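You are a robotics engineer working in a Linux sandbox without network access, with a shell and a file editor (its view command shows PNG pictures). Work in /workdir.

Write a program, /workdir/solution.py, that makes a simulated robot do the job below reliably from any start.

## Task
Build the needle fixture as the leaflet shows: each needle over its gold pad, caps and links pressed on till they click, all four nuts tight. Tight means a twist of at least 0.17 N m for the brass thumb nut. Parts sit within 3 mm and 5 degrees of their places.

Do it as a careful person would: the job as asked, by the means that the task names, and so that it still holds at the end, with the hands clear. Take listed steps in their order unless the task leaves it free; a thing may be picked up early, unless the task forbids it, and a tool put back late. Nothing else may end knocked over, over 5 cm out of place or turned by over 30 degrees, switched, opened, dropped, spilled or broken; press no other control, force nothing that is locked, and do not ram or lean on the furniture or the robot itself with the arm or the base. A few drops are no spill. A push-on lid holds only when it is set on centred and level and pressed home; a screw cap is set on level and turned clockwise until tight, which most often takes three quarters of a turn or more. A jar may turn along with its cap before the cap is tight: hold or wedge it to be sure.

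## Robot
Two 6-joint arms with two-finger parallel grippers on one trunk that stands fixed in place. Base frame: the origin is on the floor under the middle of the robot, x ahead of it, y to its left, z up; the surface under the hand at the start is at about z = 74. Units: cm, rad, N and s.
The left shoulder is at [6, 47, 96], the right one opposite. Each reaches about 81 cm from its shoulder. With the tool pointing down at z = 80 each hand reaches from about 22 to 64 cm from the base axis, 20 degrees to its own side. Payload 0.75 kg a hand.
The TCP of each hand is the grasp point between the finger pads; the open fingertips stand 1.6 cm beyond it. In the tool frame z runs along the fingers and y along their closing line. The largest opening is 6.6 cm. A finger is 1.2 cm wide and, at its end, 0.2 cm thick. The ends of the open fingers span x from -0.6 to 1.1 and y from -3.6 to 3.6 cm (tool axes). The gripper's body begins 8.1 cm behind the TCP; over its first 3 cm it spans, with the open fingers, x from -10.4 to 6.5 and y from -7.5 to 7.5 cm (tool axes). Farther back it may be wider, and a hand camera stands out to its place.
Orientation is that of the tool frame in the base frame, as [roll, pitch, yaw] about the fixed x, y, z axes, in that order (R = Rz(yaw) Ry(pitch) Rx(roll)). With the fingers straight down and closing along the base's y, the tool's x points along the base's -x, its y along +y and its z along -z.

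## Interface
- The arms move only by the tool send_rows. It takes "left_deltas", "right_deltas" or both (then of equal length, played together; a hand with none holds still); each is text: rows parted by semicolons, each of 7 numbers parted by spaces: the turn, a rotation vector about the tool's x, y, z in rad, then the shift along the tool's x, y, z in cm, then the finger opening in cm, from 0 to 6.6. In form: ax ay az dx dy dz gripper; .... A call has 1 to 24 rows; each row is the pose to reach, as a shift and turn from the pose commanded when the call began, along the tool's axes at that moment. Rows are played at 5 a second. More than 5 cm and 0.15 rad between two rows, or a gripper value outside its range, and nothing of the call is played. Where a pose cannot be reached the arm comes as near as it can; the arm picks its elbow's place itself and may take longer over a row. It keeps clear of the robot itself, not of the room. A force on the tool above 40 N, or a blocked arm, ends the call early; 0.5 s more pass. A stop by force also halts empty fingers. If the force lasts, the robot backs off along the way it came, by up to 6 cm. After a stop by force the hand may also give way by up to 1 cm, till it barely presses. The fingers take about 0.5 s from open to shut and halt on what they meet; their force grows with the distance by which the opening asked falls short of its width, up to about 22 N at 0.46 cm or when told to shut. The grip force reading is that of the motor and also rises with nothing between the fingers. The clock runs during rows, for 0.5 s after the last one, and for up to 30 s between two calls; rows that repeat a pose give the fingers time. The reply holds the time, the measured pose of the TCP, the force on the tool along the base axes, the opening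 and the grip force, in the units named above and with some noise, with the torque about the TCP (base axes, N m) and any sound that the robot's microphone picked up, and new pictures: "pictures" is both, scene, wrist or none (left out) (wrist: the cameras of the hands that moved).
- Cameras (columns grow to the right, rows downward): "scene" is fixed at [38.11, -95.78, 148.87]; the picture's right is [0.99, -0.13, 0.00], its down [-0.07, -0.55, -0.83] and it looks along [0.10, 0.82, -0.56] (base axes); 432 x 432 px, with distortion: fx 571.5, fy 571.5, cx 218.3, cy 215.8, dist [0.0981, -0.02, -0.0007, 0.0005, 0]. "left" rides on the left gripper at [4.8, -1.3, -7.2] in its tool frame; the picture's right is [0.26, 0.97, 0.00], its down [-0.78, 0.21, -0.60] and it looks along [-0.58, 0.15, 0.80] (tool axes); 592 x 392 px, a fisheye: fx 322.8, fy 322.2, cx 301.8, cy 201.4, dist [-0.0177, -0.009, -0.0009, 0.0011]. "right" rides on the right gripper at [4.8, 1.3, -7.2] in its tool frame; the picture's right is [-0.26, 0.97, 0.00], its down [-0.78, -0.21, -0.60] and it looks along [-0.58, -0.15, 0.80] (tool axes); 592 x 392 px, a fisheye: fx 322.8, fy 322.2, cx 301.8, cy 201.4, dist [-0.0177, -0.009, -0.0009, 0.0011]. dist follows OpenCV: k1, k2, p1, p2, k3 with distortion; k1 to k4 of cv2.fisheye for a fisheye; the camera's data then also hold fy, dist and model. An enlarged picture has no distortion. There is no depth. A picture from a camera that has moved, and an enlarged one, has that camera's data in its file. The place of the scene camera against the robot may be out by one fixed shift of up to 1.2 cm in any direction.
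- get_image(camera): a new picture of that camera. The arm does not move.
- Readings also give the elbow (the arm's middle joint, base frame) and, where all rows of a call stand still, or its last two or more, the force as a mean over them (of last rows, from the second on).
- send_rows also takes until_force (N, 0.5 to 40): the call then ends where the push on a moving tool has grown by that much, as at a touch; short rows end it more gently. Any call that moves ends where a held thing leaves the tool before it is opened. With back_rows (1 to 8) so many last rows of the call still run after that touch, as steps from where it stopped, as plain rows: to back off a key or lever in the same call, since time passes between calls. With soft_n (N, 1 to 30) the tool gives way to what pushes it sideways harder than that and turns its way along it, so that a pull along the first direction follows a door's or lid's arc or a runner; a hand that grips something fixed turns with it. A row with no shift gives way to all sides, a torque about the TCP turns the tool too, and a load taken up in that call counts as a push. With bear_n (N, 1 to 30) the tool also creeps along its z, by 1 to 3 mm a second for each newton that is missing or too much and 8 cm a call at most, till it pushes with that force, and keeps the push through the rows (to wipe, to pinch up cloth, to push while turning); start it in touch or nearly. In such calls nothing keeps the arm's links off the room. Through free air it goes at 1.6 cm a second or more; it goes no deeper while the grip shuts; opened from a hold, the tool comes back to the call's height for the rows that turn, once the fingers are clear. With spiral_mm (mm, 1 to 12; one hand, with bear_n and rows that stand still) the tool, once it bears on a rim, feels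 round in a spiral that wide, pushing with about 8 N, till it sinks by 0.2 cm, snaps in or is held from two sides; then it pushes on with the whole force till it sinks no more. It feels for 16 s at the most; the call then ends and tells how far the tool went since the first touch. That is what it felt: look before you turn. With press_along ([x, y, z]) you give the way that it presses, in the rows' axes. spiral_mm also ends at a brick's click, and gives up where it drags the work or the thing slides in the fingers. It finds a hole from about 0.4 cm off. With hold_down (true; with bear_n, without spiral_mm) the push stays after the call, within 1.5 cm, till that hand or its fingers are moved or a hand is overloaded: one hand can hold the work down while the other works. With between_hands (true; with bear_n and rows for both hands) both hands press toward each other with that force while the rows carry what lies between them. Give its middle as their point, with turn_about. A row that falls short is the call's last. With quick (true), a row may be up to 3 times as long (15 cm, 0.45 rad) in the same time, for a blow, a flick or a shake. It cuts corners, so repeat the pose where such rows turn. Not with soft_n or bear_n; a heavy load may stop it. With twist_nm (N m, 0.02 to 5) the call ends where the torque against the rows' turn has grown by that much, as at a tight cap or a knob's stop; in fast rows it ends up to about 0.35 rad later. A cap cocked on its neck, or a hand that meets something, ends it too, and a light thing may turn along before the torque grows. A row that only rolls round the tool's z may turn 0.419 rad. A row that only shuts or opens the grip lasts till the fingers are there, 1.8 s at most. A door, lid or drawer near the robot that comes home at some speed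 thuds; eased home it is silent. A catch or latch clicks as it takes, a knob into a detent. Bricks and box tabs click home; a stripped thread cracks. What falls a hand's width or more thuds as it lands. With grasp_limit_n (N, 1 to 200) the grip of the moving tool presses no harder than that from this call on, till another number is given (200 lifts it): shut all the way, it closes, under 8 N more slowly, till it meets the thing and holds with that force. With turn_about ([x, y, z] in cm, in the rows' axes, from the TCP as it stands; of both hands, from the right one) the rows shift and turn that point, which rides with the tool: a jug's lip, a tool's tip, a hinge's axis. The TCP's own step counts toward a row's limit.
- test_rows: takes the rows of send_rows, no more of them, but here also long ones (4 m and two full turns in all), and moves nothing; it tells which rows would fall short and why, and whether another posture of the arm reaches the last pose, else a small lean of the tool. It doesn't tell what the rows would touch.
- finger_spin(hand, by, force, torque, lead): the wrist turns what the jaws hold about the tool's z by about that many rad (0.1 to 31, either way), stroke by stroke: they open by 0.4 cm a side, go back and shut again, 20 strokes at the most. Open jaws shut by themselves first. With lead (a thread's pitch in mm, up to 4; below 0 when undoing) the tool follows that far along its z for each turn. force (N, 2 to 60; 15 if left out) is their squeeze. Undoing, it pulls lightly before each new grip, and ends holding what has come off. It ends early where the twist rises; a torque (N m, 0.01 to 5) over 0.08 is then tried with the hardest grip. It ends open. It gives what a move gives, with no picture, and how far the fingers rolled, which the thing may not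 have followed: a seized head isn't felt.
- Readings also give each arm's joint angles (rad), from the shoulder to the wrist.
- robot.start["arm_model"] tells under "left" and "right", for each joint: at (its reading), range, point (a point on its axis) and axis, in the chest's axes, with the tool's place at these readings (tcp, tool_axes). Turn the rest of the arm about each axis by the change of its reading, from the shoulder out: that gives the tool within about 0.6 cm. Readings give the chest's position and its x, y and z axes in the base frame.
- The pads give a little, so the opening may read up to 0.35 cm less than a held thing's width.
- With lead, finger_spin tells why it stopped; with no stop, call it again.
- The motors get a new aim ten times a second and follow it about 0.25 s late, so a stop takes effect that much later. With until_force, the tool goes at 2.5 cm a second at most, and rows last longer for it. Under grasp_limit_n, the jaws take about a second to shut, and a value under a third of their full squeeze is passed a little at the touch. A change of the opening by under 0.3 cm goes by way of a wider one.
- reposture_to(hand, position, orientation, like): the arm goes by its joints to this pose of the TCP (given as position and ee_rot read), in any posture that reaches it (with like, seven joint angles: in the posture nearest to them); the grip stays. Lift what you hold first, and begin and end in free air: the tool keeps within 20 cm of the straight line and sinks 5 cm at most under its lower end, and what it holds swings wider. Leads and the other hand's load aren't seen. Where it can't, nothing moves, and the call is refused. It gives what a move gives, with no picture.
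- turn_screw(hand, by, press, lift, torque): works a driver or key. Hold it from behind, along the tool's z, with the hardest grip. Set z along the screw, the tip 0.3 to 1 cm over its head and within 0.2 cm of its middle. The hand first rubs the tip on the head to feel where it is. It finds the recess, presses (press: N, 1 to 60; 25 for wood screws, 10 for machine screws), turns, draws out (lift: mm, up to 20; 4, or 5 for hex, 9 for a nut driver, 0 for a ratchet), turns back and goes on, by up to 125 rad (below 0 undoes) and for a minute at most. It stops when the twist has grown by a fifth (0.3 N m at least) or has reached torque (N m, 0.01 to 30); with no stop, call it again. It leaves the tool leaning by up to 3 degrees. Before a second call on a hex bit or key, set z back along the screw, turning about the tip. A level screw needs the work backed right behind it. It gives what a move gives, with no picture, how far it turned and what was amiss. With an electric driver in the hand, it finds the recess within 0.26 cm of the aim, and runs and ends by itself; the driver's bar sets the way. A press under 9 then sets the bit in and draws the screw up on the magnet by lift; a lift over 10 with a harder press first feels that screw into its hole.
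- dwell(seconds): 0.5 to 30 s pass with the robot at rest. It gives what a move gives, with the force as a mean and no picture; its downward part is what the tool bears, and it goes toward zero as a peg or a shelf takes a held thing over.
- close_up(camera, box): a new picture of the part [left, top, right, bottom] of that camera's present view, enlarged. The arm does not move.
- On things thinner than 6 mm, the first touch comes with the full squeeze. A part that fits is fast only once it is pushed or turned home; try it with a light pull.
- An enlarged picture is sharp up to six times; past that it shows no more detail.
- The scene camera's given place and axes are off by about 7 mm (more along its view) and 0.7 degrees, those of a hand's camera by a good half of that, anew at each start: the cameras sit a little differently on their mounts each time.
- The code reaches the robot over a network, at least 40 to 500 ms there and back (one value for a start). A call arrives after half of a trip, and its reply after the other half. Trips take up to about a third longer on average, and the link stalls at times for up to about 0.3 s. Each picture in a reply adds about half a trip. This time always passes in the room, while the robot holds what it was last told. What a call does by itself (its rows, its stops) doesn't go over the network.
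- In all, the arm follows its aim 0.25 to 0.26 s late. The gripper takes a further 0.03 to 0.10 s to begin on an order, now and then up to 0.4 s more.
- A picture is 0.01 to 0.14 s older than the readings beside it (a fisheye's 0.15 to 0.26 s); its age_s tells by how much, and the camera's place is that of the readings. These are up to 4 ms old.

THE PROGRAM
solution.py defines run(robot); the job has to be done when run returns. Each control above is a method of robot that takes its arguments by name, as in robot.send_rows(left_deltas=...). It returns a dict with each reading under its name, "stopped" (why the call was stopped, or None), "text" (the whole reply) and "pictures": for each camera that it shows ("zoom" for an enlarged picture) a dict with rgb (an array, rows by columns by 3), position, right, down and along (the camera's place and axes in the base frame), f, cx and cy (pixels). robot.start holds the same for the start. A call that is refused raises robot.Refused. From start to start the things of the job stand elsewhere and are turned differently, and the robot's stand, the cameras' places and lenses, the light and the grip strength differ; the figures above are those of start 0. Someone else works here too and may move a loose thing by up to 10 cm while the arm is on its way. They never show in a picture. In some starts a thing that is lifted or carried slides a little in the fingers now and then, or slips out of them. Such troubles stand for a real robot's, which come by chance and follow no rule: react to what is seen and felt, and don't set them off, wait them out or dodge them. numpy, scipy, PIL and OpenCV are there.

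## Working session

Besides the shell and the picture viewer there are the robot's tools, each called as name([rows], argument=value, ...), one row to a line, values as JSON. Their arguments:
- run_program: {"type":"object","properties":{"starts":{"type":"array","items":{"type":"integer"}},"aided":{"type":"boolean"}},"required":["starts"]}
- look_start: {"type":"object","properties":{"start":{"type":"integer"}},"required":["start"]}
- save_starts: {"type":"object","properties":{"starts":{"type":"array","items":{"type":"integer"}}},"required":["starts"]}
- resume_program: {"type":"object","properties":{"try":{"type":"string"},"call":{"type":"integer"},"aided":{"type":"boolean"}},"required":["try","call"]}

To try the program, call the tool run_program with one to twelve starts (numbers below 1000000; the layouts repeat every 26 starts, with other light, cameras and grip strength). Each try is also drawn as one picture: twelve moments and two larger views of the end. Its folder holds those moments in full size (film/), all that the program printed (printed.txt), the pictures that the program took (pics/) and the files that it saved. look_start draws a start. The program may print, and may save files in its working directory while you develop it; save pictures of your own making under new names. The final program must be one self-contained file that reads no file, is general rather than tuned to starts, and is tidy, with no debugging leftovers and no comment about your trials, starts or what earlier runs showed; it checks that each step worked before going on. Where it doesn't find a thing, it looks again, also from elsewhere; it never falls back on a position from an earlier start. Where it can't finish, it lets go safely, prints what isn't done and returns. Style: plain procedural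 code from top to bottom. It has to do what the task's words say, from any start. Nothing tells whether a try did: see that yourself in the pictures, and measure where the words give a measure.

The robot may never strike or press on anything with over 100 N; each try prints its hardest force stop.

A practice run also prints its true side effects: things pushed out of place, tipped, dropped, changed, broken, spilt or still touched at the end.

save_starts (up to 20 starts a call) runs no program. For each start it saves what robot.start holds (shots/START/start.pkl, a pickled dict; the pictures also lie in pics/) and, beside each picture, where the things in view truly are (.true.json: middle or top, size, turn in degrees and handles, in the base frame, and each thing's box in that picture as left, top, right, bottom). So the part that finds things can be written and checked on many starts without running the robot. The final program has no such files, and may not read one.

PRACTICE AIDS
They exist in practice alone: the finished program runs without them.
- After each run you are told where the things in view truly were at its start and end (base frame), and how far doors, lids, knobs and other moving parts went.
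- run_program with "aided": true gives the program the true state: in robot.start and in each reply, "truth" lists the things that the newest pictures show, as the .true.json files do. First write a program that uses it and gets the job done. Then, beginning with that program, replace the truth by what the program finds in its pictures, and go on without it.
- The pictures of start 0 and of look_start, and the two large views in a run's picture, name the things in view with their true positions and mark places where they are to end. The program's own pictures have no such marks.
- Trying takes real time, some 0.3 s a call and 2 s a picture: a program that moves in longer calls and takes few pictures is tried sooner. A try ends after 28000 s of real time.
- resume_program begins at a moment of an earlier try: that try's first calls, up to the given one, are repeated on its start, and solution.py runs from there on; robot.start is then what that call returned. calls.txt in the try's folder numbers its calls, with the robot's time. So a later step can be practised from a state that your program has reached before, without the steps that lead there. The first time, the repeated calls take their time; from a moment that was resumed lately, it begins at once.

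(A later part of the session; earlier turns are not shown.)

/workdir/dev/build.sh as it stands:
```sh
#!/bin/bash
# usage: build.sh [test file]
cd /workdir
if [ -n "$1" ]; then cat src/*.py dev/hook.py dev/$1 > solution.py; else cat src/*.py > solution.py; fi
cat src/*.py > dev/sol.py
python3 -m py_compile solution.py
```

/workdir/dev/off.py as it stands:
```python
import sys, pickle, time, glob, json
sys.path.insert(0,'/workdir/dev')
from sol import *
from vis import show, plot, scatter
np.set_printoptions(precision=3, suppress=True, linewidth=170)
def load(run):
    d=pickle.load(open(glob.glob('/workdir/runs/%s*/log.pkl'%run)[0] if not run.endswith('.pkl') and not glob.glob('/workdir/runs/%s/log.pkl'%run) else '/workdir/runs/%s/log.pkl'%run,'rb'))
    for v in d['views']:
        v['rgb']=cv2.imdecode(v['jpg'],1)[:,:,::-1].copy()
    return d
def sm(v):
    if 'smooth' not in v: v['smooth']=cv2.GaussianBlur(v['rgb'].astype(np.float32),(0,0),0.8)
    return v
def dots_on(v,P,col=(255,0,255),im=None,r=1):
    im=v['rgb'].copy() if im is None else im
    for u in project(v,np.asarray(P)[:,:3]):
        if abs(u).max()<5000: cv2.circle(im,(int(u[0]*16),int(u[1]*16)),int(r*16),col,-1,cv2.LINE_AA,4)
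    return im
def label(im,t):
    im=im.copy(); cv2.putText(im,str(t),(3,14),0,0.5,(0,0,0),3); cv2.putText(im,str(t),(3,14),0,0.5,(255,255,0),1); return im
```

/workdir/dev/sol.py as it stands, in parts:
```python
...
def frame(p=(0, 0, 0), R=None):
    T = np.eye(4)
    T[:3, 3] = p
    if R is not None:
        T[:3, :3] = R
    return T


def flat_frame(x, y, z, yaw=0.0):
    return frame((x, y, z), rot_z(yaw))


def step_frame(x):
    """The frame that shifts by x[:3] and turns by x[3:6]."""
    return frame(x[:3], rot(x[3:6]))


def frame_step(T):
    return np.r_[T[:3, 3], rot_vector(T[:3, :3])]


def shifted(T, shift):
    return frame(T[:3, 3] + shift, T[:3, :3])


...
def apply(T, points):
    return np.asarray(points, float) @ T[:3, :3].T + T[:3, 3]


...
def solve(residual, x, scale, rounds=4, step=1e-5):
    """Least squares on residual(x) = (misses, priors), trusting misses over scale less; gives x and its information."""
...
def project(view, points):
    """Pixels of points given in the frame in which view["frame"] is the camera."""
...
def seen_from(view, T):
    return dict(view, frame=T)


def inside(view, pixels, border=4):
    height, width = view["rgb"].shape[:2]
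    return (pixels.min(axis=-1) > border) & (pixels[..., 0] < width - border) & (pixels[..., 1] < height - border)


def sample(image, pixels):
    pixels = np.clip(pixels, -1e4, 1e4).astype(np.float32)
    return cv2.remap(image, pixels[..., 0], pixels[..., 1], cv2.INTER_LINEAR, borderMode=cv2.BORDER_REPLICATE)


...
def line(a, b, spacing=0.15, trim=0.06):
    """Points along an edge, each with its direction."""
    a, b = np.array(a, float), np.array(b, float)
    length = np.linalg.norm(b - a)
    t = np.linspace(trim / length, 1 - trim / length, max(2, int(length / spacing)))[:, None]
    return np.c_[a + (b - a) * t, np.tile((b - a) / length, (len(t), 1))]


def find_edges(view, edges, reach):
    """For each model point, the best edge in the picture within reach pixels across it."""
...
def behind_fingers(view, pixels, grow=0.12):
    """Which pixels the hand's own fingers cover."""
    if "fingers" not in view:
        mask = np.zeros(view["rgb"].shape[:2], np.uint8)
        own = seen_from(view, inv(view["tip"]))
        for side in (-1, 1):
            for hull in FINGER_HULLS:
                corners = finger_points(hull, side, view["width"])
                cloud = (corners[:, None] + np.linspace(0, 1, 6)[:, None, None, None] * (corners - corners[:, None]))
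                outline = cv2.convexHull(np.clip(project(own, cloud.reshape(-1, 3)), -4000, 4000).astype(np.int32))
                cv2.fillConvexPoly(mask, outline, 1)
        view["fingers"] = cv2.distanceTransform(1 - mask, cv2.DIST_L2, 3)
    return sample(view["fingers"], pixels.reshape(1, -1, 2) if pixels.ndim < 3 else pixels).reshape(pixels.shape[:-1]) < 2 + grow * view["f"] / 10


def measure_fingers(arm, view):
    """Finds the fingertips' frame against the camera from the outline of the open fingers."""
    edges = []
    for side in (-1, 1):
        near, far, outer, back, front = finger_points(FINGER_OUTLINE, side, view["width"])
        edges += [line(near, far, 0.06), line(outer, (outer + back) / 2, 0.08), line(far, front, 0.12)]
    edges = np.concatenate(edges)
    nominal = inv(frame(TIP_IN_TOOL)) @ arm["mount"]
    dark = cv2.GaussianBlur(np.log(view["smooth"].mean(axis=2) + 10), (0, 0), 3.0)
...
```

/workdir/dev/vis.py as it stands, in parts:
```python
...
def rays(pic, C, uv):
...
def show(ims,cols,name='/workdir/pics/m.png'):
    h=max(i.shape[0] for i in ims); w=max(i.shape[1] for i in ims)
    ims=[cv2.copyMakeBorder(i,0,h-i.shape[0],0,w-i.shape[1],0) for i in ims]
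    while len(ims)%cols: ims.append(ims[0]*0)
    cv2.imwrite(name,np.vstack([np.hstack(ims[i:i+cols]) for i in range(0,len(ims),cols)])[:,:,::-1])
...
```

```bash
cd /workdir; cat > src/50_shapes.py <<'EOF'


# ---------------------------------------------------------------- shapes and their fit to a picture

def circle(x, y, z, radius):
    angle = np.linspace(0, 2 * np.pi, int(np.clip(radius * 45, 12, 48)), endpoint=False)
    return np.c_[x + radius * np.cos(angle), y + radius * np.sin(angle), z + 0 * angle,
                 -np.sin(angle), np.cos(angle), 0 * angle]


def rectangle(x, y, z, half_x, half_y):
    corners = [(x + i * half_x, y + j * half_y, z) for i, j in ((1, 1), (-1, 1), (-1, -1), (1, -1), (1, 1))]
    return np.concatenate([line(a, b, 0.2, 0.1) for a, b in zip(corners, corners[1:])])


def solid_edges(solid, eye):
    """A solid is (x, y, bottom, top, radius) or (x, y, bottom, top, half along x, half along y)."""
    x, y, bottom, top, *size = solid
    if len(size) == 1:
        toward = np.arctan2(eye[1] - y, eye[0] - x)
        spread = np.arccos(min(1.0, size[0] / (np.hypot(eye[0] - x, eye[1] - y) + 1e-9)))
        posts = [(x + size[0] * np.cos(a), y + size[0] * np.sin(a)) for a in (toward + spread, toward - spread)]
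    else:
        posts = [(x + i * size[0], y + j * size[1]) for i in (-1, 1) for j in (-1, 1)]
    edges = [line((*post, bottom), (*post, top), 0.15, 0.1) for post in posts if top - bottom > 0.4]
    return np.concatenate(edges + [outline((x, y, z, *size)) for z in (top, bottom)])


def outline(mark):
    return circle(*mark) if len(mark) == 4 else rectangle(*mark)


def hidden(points, eye, solids, grow=-0.02):
    """Which points lie behind or in one of the solids, seen from eye."""
    way = eye - points
    way[np.abs(way) < 1e-9] = 1e-9
    out = np.zeros(len(points), bool)
    for x, y, bottom, top, *size in solids:
        at = points - [x, y, (bottom + top) / 2]
        half = np.array([size[0], size[-1], (top - bottom) / 2]) + grow
        ends = np.array([(-half - at) / way, (half - at) / way])
        enter, leave = ends.min(axis=0).max(axis=1), ends.max(axis=0).min(axis=1)
        if len(size) == 1:
            a, b = (way[:, :2] ** 2).sum(axis=1), (way[:, :2] * at[:, :2]).sum(axis=1)
            root = np.sqrt(np.maximum(b * b - a * ((at[:, :2] ** 2).sum(axis=1) - half[0] ** 2), 0))
            enter, leave = np.maximum(enter, (-b - root) / a), np.minimum(leave, (-b + root) / a)
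        out |= np.maximum(enter, 0) < leave
    return out


def visible_edges(view, shape, pose):
    """The shape's edge points, in its own axes, that the view can show."""
    own = seen_from(view, inv(pose) @ view["frame"])
    eye = own["frame"][:3, 3]
    edges = np.concatenate([solid_edges(solid, eye) for solid in shape["solids"]]
                           + [outline(mark) for mark in shape["marks"]])
    pixels = project(own, edges[:, :3])
    return edges[~hidden(edges[:, :3], eye, shape["solids"]) & inside(view, pixels) & ~behind_fingers(view, pixels)]
EOF
python3 - <<'EOF'
p='/workdir/src/40_calibrate.py'; s=open(p).read()
old=s[s.index('    return sample(view["fingers"], pixels.reshape'):s.index('def measure_fingers')]
s=s.replace(old,'''    gaps = sample(view["fingers"], pixels if pixels.ndim == 3 else pixels[None]).reshape(pixels.shape[:-1])
    return gaps < 2 + grow * view["f"] / 10


''')
open(p,'w').write(s)
EOF
dev/build.sh; cd dev; cat > dims.py <<'EOF'
from off import *
from scipy.optimize import least_squares
D={r:load(r) for r in ('013_start0','013_start4','013_start9')}
def all_edges(shape,eye):
    return np.concatenate([solid_edges(s,eye) for s in shape['solids']]+[outline(m) for m in shape['marks']])
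import sol
def fitdims(make,p0,items,reaches=(14,8,5,3,2),spread=(0.5,0.5,0.15,0.003,0.003,0.1),fixed=()):
    """items: list of (pose, [views]); each view has own small shift"""
    p=np.array(p0,float); X=[np.zeros(6) for _ in items]; S=[[np.zeros(3) for v in vs] for _,vs in items]
    # freeze counts
    def edges_of(p,eye,ref):
        a=all_edges(make(ref),eye); 
        out=a.copy()
        for k in range(len(p)):
            if abs(p[k]-ref[k])>0:
                for h in (1e-5,-1e-5):
                    q=ref.copy(); q[k]+=h; b=all_edges(make(q),eye)
                    if len(b)==len(a): out[:,:3]+=(b-a)[:,:3]/h*(p[k]-ref[k]); break
        return out
    for it,reach in enumerate(reaches):
        hits=[]
        for (T,vs),x,ss in zip(items,X,S):
            for v,s in zip(vs,ss):
                pose=shifted(T@step_frame(x),s); own=seen_from(sm(v),inv(pose)@v['frame']); eye=own['frame'][:3,3]
                e=all_edges(make(p),eye); px=project(own,e[:,:3])
                ok=~hidden(e[:,:3],eye,make(p)['solids'])&inside(v,px)&~behind_fingers(v,px)
                uv,n,f=find_edges(own,e,reach); ok&=f
                J=[]
                for k in range(len(p)):
                    q=p.copy(); q[k]+=1e-3; J.append((edges_of(q,eye,p)-e)[ok,:3]/1e-3)
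                hits.append((e[ok,:3],np.array(J),uv[ok],n[ok]))
        pr=p.copy(); n=len(p)
        def unpack(z):
            i=n; Xs=[];Ss=[]
            for T,vs in items:
                Xs.append(z[i:i+6]); i+=6; Ss.append([])
                for v in vs: Ss[-1].append(z[i:i+3]); i+=3
            return z[:n],Xs,Ss
        def f(z):
            pp,Xs,Ss=unpack(z); r=[];pri=[(pp-p0)/np.array([1e-4 if (k in fixed or it==0) else 0.3 for k in range(n)])]; h=iter(hits)
            for (T,vs),x,ss in zip(items,Xs,Ss):
                pri.append(x/spread)
                for v,s in zip(vs,ss):
                    e,J,uv,nn=next(h); pose=shifted(T@step_frame(x),s)
                    r.append(((project(v,apply(pose,e+np.tensordot(pp-pr,J,1)))-uv)*nn).sum(1)/3); pri.append(s/0.03)
            return np.concatenate(r),np.concatenate(pri)
        z=np.concatenate([p]+[np.concatenate([x]+ss) for x,ss in zip(X,S)])
        z,_=solve(f,z,reach/10,rounds=4); p,X,S=unpack(z)
    print('dims',p,'res',np.median(abs(f(z)[0]))*3)
    ims=[]
    for (T,vs),x,ss in zip(items,X,S):
        print('   pose',x,frame_step(T@step_frame(x)))
        for v,s in zip(vs,ss):
            pose=shifted(T@step_frame(x),s); e=visible_edges(v,make(p),pose); P=apply(pose,e[:,:3])
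            ims.append(crop(v,P))
    return p,ims
def crop(v,P,size=440,col=(255,0,255)):
    px=project(v,P); c=(px.min(0)+px.max(0))/2; h=np.ptp(px,axis=0).max()/2*1.2+4; k=size/2/h
    M=np.array([[k,0,size/2-k*c[0]],[0,k,size/2-k*c[1]]]); im=cv2.warpAffine(v['rgb'],M,(size,size),flags=cv2.INTER_CUBIC)
    for u in px*k+M[:,2]: cv2.circle(im,(int(u[0]*16),int(u[1]*16)),14,col,-1,cv2.LINE_AA,4)
    return im
def items_of(name,cond=lambda t:True,dyaw=0,z=None):
    out=[]
    for r,d in D.items():
        g={}
        for v in d['views']:
            if 'thing' in v and name in v['tag'] and cond(v['thing']): g.setdefault(tuple(v['thing']['centre']),[]).append(v)
        for c,vs in g.items():
            t=vs[0]['thing']; out.append((d['bench']['G']@flat_frame(c[0],c[1],74 if z is None else c[2]+z,np.radians(t['yaw']+dyaw)),vs))
    return out
EOF
cat > t3.py <<'EOF'
from dims import *
p,a=fitdims(lambda p:dict(solids=[(0,0,0,p[0],p[1])],marks=[(0,0,p[0],p[2])]),[2.4,0.8,0.39],items_of('pillar')[:8],reaches=(20,10,6,4,3))
p,b=fitdims(lambda p:dict(solids=[(0,0,0,p[0],p[1]),(0,0,p[0],p[2],p[3])],marks=[]),[0.25,1.6,1.7,0.75],items_of('cap'),reaches=(20,10,6,4,3))
p,c=fitdims(lambda p:dict(solids=[(0,0,0,p[0],p[1]),(0,0,p[0],p[2],p[3])],marks=[(0,0,p[4],p[5]),(0,0,p[4],p[6])]),[0.8,0.75,1.9,1.19,2.0,1.08,0.33],items_of('nut')[:7],reaches=(20,10,6,4,3))
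show(a[:4]+b[:4]+c[:4],4)
EOF
time python3 t3.py
```

```text
dims [2.41  0.789 0.347] res 0.7250323353675854
   pose [-0.085 -0.016 -0.057 -0.     0.     0.001] [ 42.253 -26.564  73.943  -0.      0.     -0.865]
   pose [ 0.024  0.001 -0.046 -0.    -0.    -0.009] [ 33.711 -16.42   73.954   0.     -0.      3.052]
   pose [ 0.04  -0.048 -0.046 -0.    -0.     0.002] [ 48.038 -28.599  73.954  -0.001   0.     -2.034]
   pose [ 0.103  0.045 -0.032  0.     0.     0.034] [ 55.906 -18.07   73.968  -0.      0.      2.728]
   pose [ 0.062  0.031 -0.268 -0.001  0.     0.001] [30.588  9.293 73.732 -0.     0.001 -2.573]
   pose [ 0.03  -0.034 -0.1   -0.    -0.    -0.   ] [ 45.187 -15.221  73.9    -0.     -0.      0.846]
   pose [ 0.026  0.019 -0.09  -0.    -0.     0.011] [ 29.66  -14.638  73.91   -0.     -0.      0.055]
   pose [-0.016 -0.024 -0.165 -0.    -0.    -0.   ] [ 61.919 -23.445  73.835  -0.     -0.     -2.714]
dims [0.247 1.605 1.668 0.786] res 0.5700261331749801
   pose [ 0.006 -0.074 -0.046 -0.001 -0.     0.048] [33.815 -2.915 73.954 -0.     0.    -1.691]
   pose [ 0.056 -0.032 -0.069 -0.001  0.    -0.044] [ 50.703 -18.177  73.931  -0.      0.     -1.312]
   pose [-0.048 -0.061 -0.108 -0.001  0.    -0.008] [32.114 -5.771 73.892 -0.     0.001 -1.884]
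   pose [ 0.107  0.016 -0.106  0.     0.001 -0.   ] [ 33.04  -25.624  73.894   0.      0.001  -0.096]
   pose [-0.018 -0.037 -0.123 -0.     0.    -0.   ] [31.234 21.157 73.877 -0.     0.     0.04 ]
   pose [-0.013  0.007 -0.174 -0.    -0.001 -0.006] [33.212 -5.598 73.826 -0.001  0.    -2.828]
dims [0.815 0.823 1.816 1.193 1.911 1.072 0.335] res 0.8620234648819748
   pose [-0.011 -0.046 -0.056 -0.     0.     0.063] [ 60.227 -24.867  73.944  -0.      0.     -0.035]
   pose [-0.063  0.039  0.001  0.     0.     0.016] [ 40.422 -21.548  74.001   0.      0.     -0.153]
   pose [-0.029  0.054  0.017  0.001 -0.     0.   ] [ 33.132 -21.375  74.017   0.001  -0.      0.373]
   pose [-0.087  0.061 -0.016  0.    -0.     0.   ] [ 38.326 -24.401  73.984   0.     -0.     -2.714]
   pose [ 0.084 -0.013 -0.029 -0.001  0.    -0.019] [ 50.303 -23.975  73.971  -0.001   0.      0.146]
   pose [-0.023  0.089 -0.043  0.    -0.     0.   ] [ 40.65  -17.928  73.957   0.     -0.     -1.457]
   pose [-0.105  0.065 -0.184 -0.     0.     0.045] [53.029 -7.718 73.816  0.     0.    -2.795]
real	0m30.086s
user	0m27.479s
sys	0m1.341s
```

View /workdir/pics/m.png

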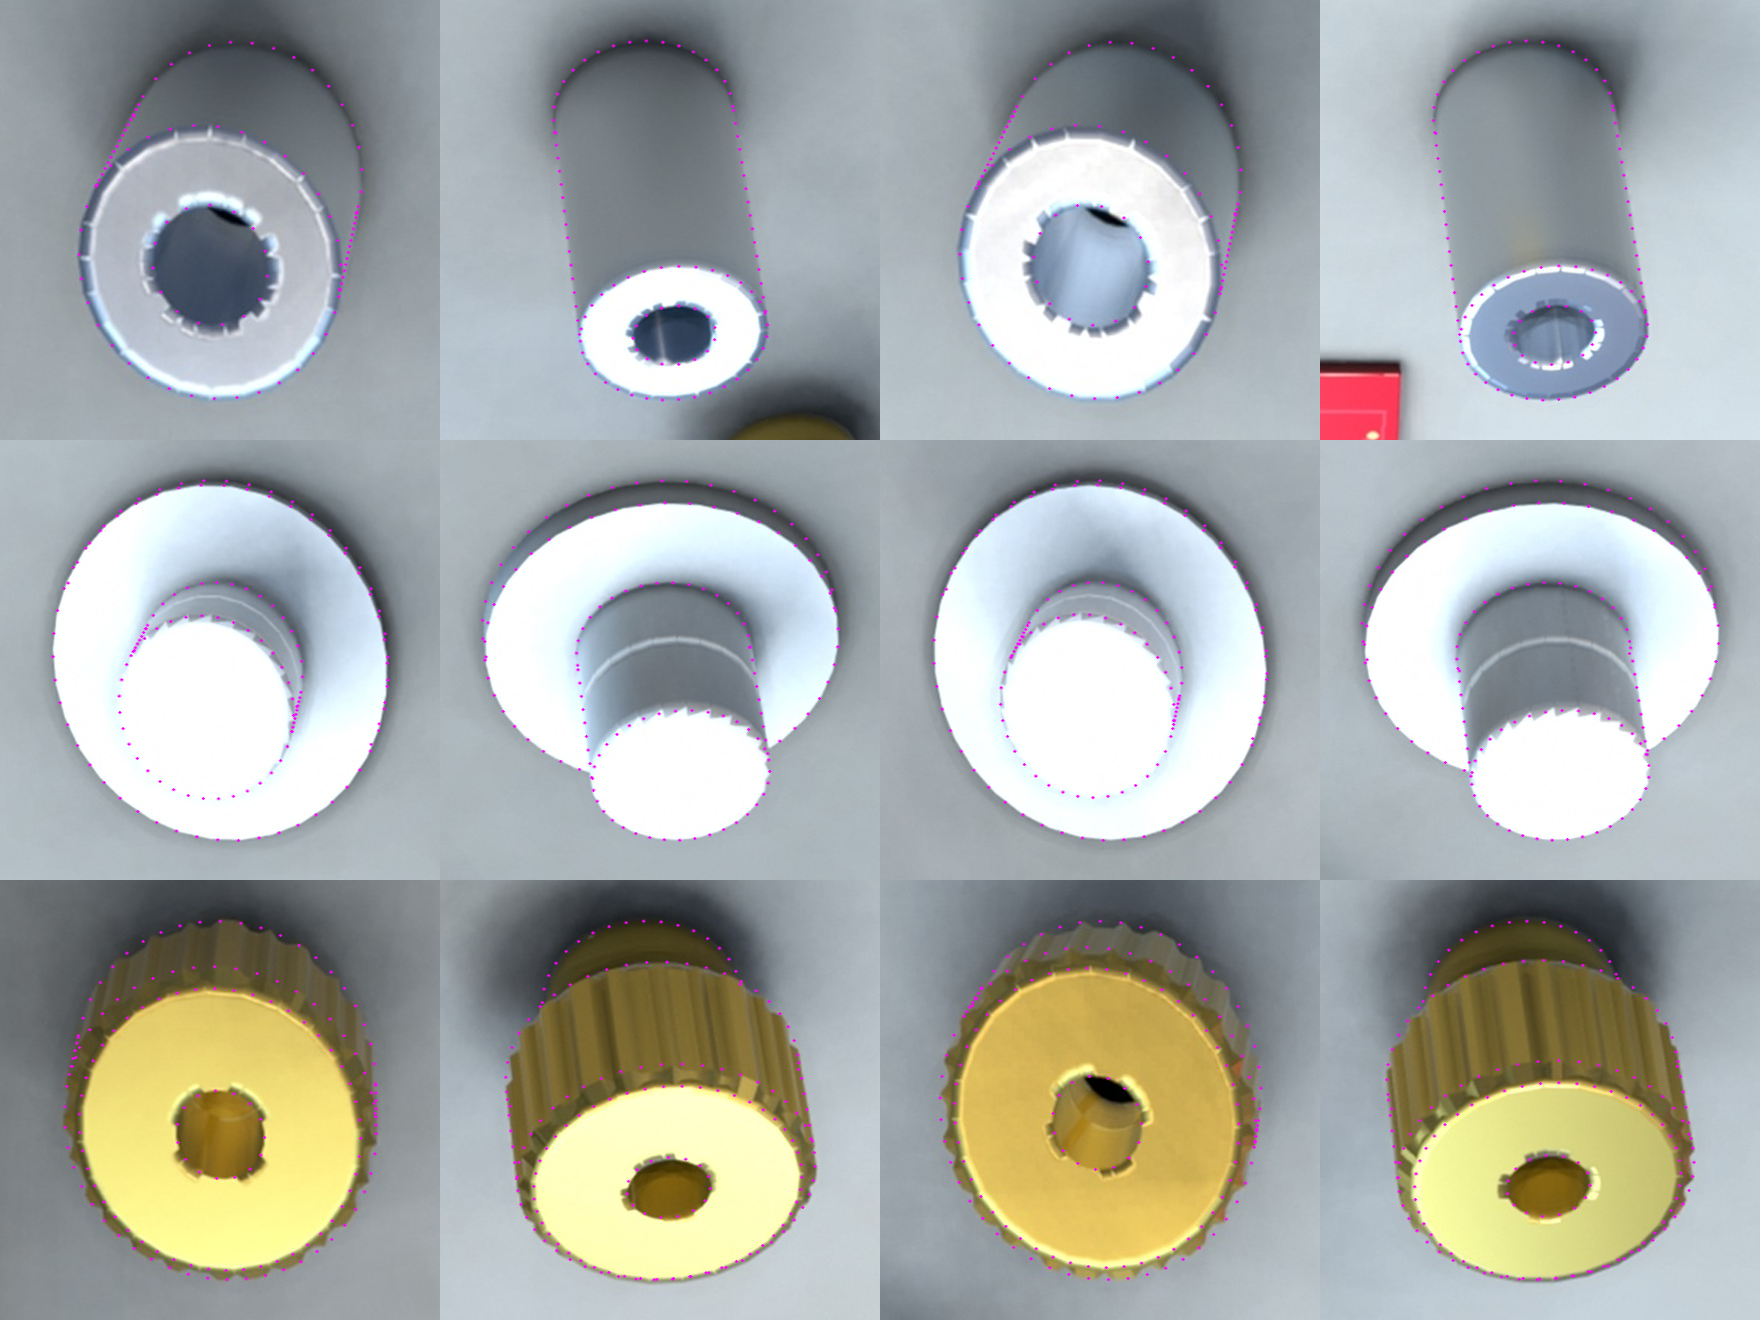

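```bash
cd /workdir/dev; cat > t3.py <<'EOF'
from dims import *
# nest: x along the long side
mk=lambda p:dict(solids=[(0,0,0,p[0],p[1],p[2]),(p[3],0,0,p[4],p[5]),(-p[6],0,0,p[7],p[8])],marks=[(0,0,p[0],p[9],p[10]),(p[3],0,p[4],p[11]),(-p[6],0,p[7],p[12])])
p,a=fitdims(mk,[1.2,4.75,2.85,5.6,1.2,0.92,5.6,1.2,0.92,4.45,2.55,0.36,0.36],items_of('nest'),reaches=(14,8,5,4,3))
mk=lambda p:dict(solids=[(0,0,0,p[0],p[1],p[2]),(p[3],p[4],p[0],p[5],p[6],p[7])],marks=[])
p,b=fitdims(mk,[0.16,4.3,2.4,0,-0.6,1.7,1.0,0.7],items_of('board',lambda t:'test' in t['name']),reaches=(20,14,8,5,4,3))
show(a[:4]+b[:4],4)
EOF
time python3 t3.py
```

```text
dims [1.234 4.756 2.831 5.605 1.258 0.934 5.604 1.25  0.935 4.343 2.519 0.329 0.333] res 0.5535906864618697
   pose [-0.008 -0.05  -0.123  0.001 -0.001 -0.008] [41.819  4.095 73.877  0.    -0.001 -1.537]
   pose [ 0.072  0.039 -0.101  0.001  0.     0.   ] [40.009  4.565 73.899  0.001 -0.001 -1.509]
   pose [ 0.04  -0.002 -0.124  0.     0.    -0.006] [38.272 15.994 73.876  0.001 -0.    -1.693]
dims [ 0.     4.297  2.392  0.003 -0.745  1.464  1.1    0.737] res 0.23709552297123238
   pose [ 0.021  0.024  0.027 -0.     0.     0.001] [ 40.887 -12.533  74.027  -0.      0.     -2.209]
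   pose [-0.017 -0.027  0.034 -0.    -0.     0.003] [39.551 -8.051 74.034 -0.     0.    -1.629]
   pose [ 0.045 -0.017  0.04  -0.    -0.    -0.008] [41.733  2.208 74.04  -0.     0.    -1.66 ]
real	0m13.779s
user	0m13.190s
sys	0m0.744s
```

View /workdir/pics/m.png

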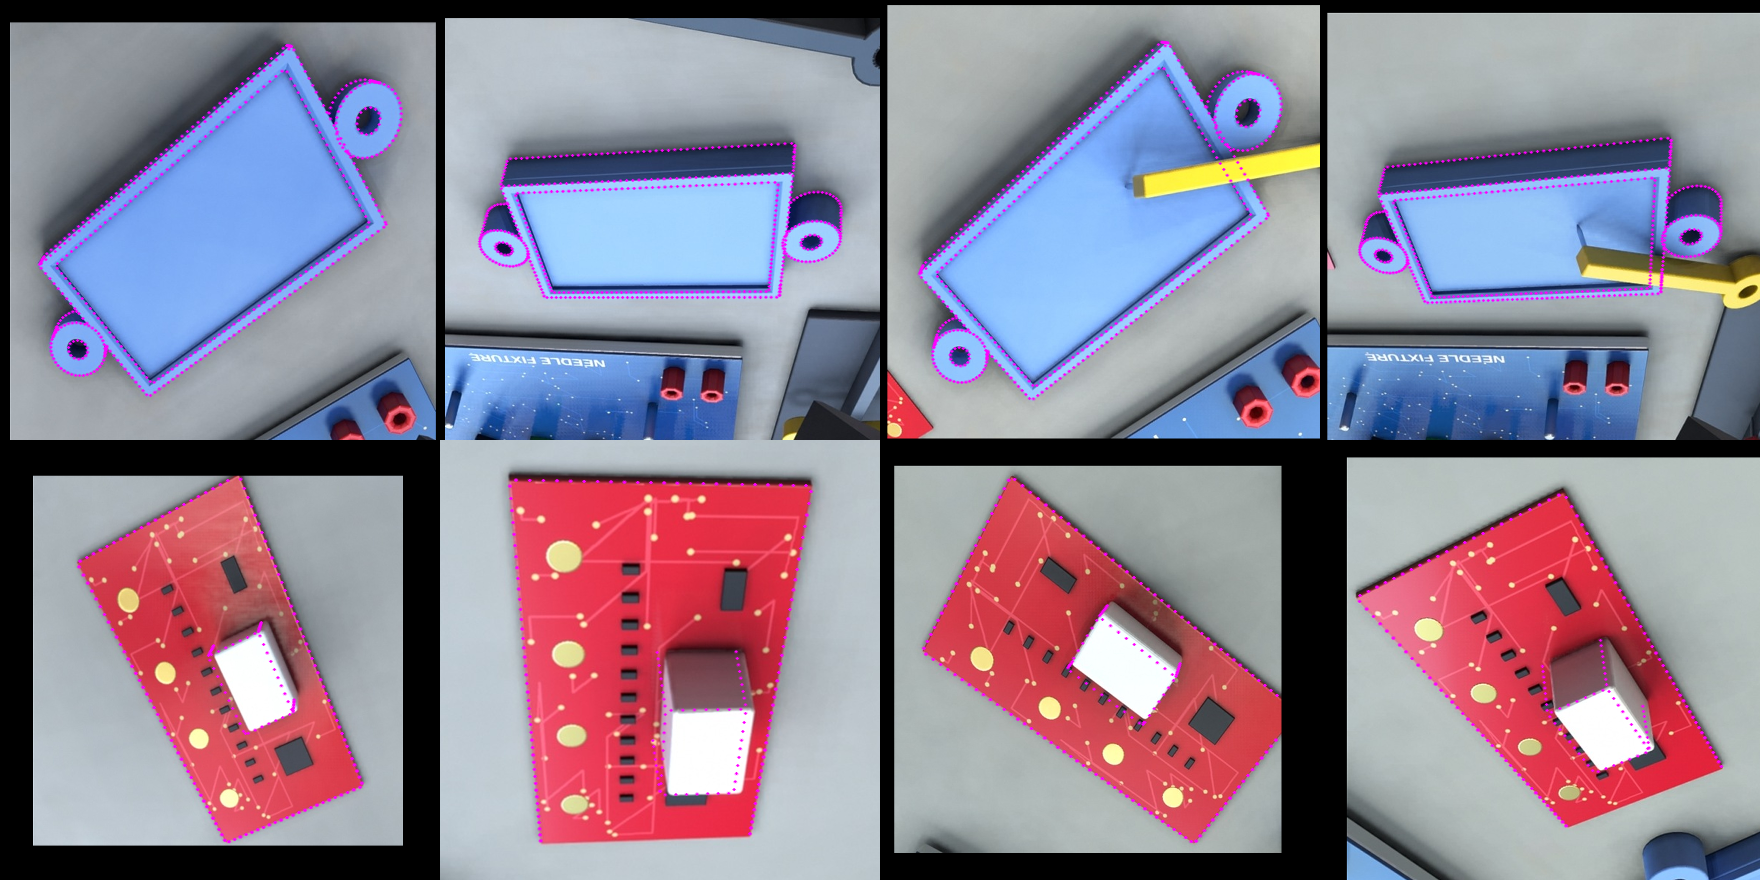

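```bash
cd /workdir/dev; cat > t3.py <<'EOF'
from dims import *
mk=lambda p:dict(solids=[(0,0,-0.16,p[0],p[1],p[2]),(p[3],p[4],p[0],p[5],p[6],p[7])],marks=[(x,p[8],p[0],p[9]) for x in (-p[10],-p[11],p[11],p[10])])
p,b=fitdims(mk,[0.0,4.3,2.4,0,-0.95,1.5,1.1,0.75,1.55,0.3,3.0,1.0],items_of('board',lambda t:'test' in t['name']),reaches=(20,14,8,5,4,3),fixed=(0,))
# needle arm: origin ring bottom centre, x along the bar
def mk(p): return dict(solids=[(0,0,0,p[0],p[1]),((0.7+p[2])/2,0,p[3],p[4],(p[2]-0.7)/2,p[5]),(p[6],0,p[7],p[3],0.05)],marks=[(0,0,p[0],p[8])])
c=[]
for names,L in ((('red n','black n'),8.1),(('yellow n','green n'),7.0)):
    it=[]
    for nm in names:
        for T,vs in items_of(nm,lambda t:t['tilt']==0,z=0):
            it.append((T@flat_frame(0,0,0,-np.pi/2)@frame((-(L+0.9)/2+0.9,0,0.25)),vs))
    p,cc=fitdims(mk,[0.8,0.9,L,0.15,0.8,0.3,L-0.3,-1.3,0.36],it,reaches=(20,14,8,5,4,3),spread=(0.5,0.5,0.3,0.03,0.03,0.1)); c+=cc[:4]
show(b[:4]+c,4)
EOF
time python3 t3.py
```

```text
dims [-0.     4.297  2.389  0.005 -0.897  1.482  1.09   0.732  1.614  0.292  3.003  1.001] res 0.34555195551372486
   pose [0.02  0.025 0.039 0.    0.    0.001] [ 40.888 -12.533  74.039   0.     -0.     -2.209]
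   pose [-0.02  -0.024  0.031  0.    -0.001  0.002] [39.554 -8.049 74.031 -0.    -0.001 -1.629]
   pose [ 0.04  -0.018  0.049  0.001 -0.001 -0.008] [41.733  2.214 74.049  0.    -0.002 -1.661]
dims [ 0.894  0.893  8.099  0.02   0.853  0.279  7.821 -1.181  0.344] res 0.37867590589310884
   pose [-0.003  0.    -0.145 -0.004  0.    -0.005] [58.697 18.5   76.005 -0.003  0.003 -1.605]
   pose [ 0.032  0.065 -0.172 -0.012 -0.009  0.001] [58.164 20.187 75.978 -0.017  0.01  -2.416]
   pose [-0.004 -0.006 -0.195 -0.025 -0.001  0.001] [50.895 30.307 75.955 -0.021  0.019 -1.564]
dims [ 0.87   0.895  7.018  0.024  0.854  0.285  6.725 -1.188  0.337] res 0.3031247803484298
   pose [ 0.032  0.049 -0.091  0.     0.003 -0.008] [52.928 11.    76.059 -0.002  0.002  1.761]
   pose [ 0.016 -0.024 -0.104  0.004  0.     0.008] [65.702 15.444 76.046  0.002  0.004  1.759]
real	0m16.607s
user	0m16.869s
sys	0m0.761s
```

View /workdir/pics/m.png

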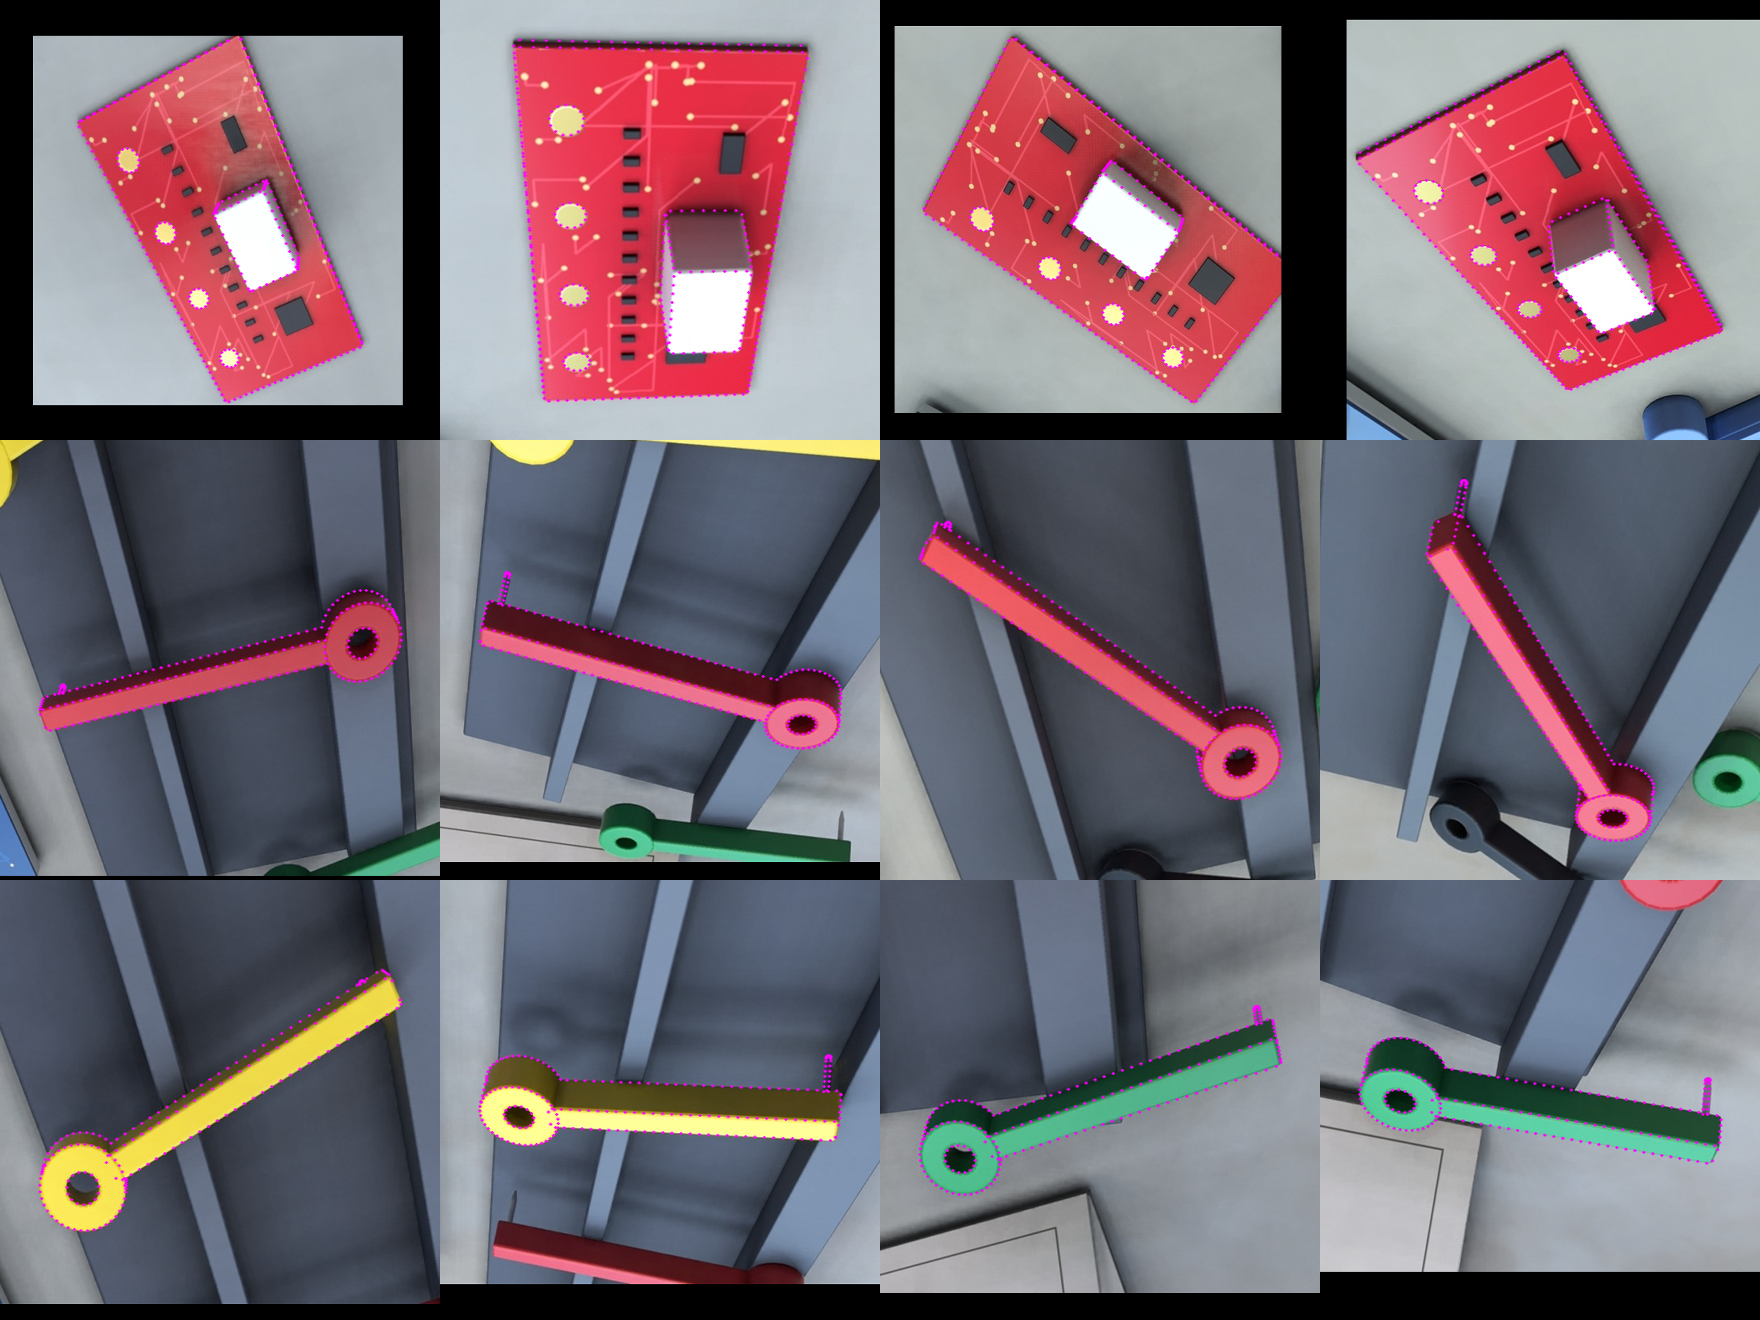

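```bash
cd /workdir/dev; cat > t3.py <<'EOF'
from dims import *
from vis import rays
d=D['013_start9']; V=d['views']
def hit(v,uv,z):
    T=v['frame']; r=rays(v,T[:3,:3],uv)[0]; return T[:3,3]+r*(z-T[2,3])/r[2]
ims=[]
for p in (hit(V[19],(538,250),77),hit(V[17],(487,428),77)):
    print(p)
    P=p+np.array([[i,j,k] for i in(-2,2) for j in (-2,2) for k in (-3,0)])
    for v in V:
        if inside(v,project(v,P)).all() and not behind_fingers(v,project(v,P)).any():
            ims.append(label(crop(v,P,300),v['n']))
for r in ('013_start0',):
  d=D[r]
  for v in d['views'][2:12]:
    P=apply(d['bench']['plate'],[[i,j,k] for i in (1,5.5) for j in (0.5,7.5) for k in (0,4)])
    if inside(v,project(v,P)).all(): ims.append(label(crop(v,P,300),v['n']))
show(ims[:24],6)
EOF
time python3 t3.py
```

```text
[39.068 35.596 77.   ]
[58.984 36.232 77.   ]
real	0m3.019s
user	0m2.832s
sys	0m0.364s
```

View /workdir/pics/m.png

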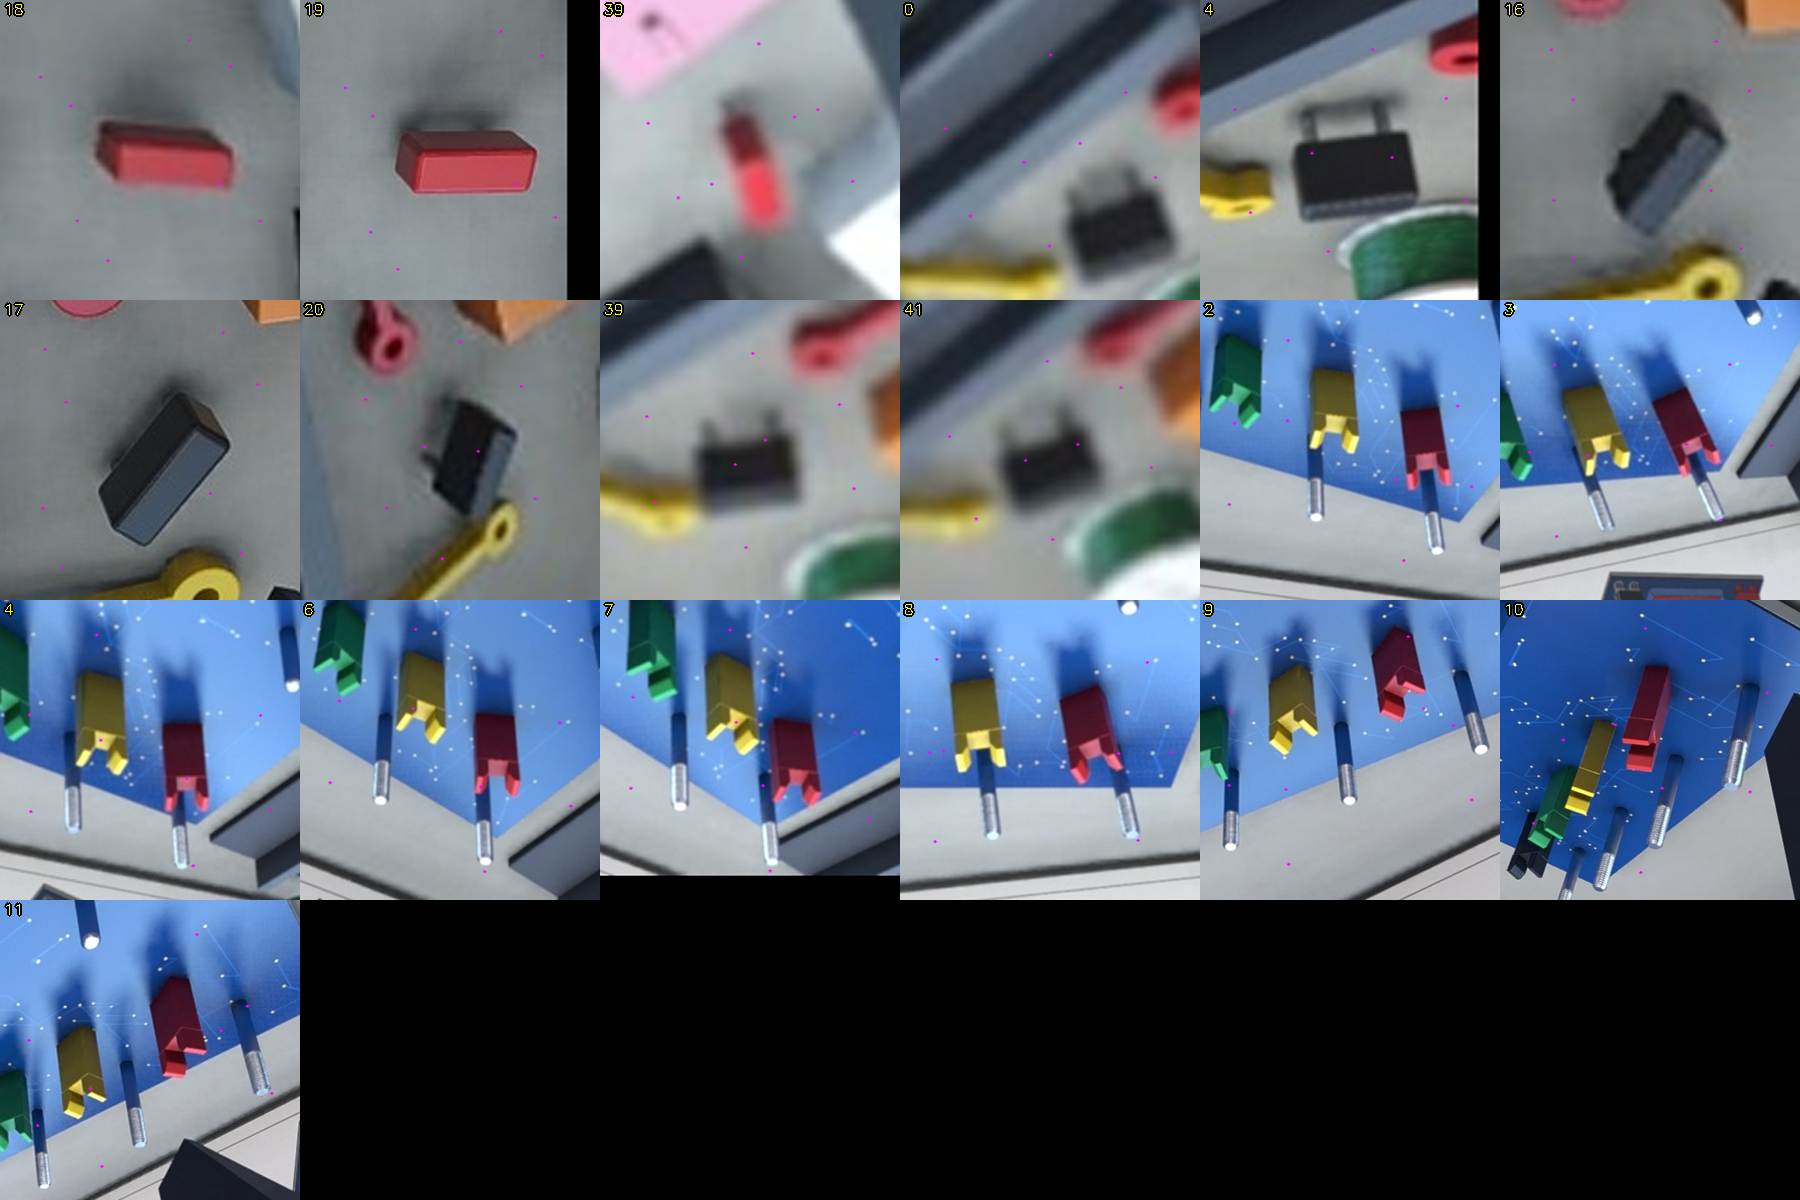

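```bash
cd /workdir/dev; cat > t3.py <<'EOF'
from dims import *
d=D['013_start9']; V=d['views']
mk=lambda p:dict(solids=[(0,0,p[0],p[1],p[2],p[3]),(0.95,0,0,p[0],p[4]),(-0.95,0,0,p[0],p[4])],marks=[])
best=[]
for c,vs in (((39.07,35.6),[V[19],V[18]]),((58.98,36.2),[V[17],V[4],V[16]])):
    sc=[]
    for yaw in np.radians(np.arange(0,180,5)):
      for dx in np.arange(-.6,.7,.15):
        for dy in np.arange(-.6,.7,.15):
            T=flat_frame(c[0]+dx,c[1]+dy,73.9,yaw); e=rectangle(0,0,3.2,1.55,0.55)
            uv,n,f=find_edges(seen_from(sm(vs[0]),inv(T)@vs[0]['frame']),e,3); sc.append(((f&(np.linalg.norm(uv-project(vs[0],apply(T,e[:,:3])),axis=1)<1.5)).mean(),T))
    s,T=max(sc,key=lambda a:a[0]); print(s); best.append((T,vs))
p,a=fitdims(mk,[1.2,3.2,1.55,0.55,0.2],best,reaches=(4,3,3,2,2),spread=(0.5,0.5,0.05,0.003,0.003,0.1))
mk=lambda p:dict(solids=[(0,0,0,p[0],p[1],p[2]),(0,(p[2]+p[4])/2,p[0],p[3],p[1],(p[2]-p[4])/2),(0,-(p[2]+p[4])/2,p[0],p[3],p[1],(p[2]-p[4])/2)],marks=[])
d=D['013_start0']; its=[]
for sy,py in ((7.2,3),(2.4,1)):
    u=np.array([-6.6,py-sy]); u/=np.linalg.norm(u); c=np.array([5.2,sy])+3*u
    vs=[]
    for side in ('right','left'):
        for s in d['arms'][side]['sights'][1:5]:
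            v=[v for v in d['views'] if np.allclose(v['read'],s['read']) and v['rgb'].shape[0]==592][0]
            vs.append(dict(v,frame=s['frame']))
    its.append((flat_frame(*c,0,np.arctan2(u[1],u[0])),vs))
p,b=fitdims(mk,[2.4,0.3,0.65,3.2,0.35],its,reaches=(6,4,3,2,2),spread=(0.5,0.5,0.003,0.003,0.003,0.01))
show([cv2.resize(i,(330,330)) for i in a+b[:13]],6)
EOF
time python3 t3.py
```

```text
0.55
0.625
dims [1.139 3.058 1.445 0.437 0.206] res 0.44137899196516106
   pose [ 0.199  0.033 -0.001  0.     0.    -0.025] [39.24  35.801 73.899  0.     0.     1.284]
   pose [ 0.231 -0.098 -0.002  0.    -0.     0.044] [59.166 36.573 73.898  0.     0.     2.487]
dims [2.385 0.387 0.723 3.174 0.369] res 0.3475979962748569
   pose [-0.007 -0.005  0.    -0.     0.     0.003] [ 2.672  5.597  0.     0.     0.    -2.572]
   pose [ 0.009 -0.003  0.     0.     0.    -0.001] [ 2.255  1.779  0.     0.    -0.    -2.933]
real	0m22.255s
user	0m25.226s
sys	0m0.629s
```

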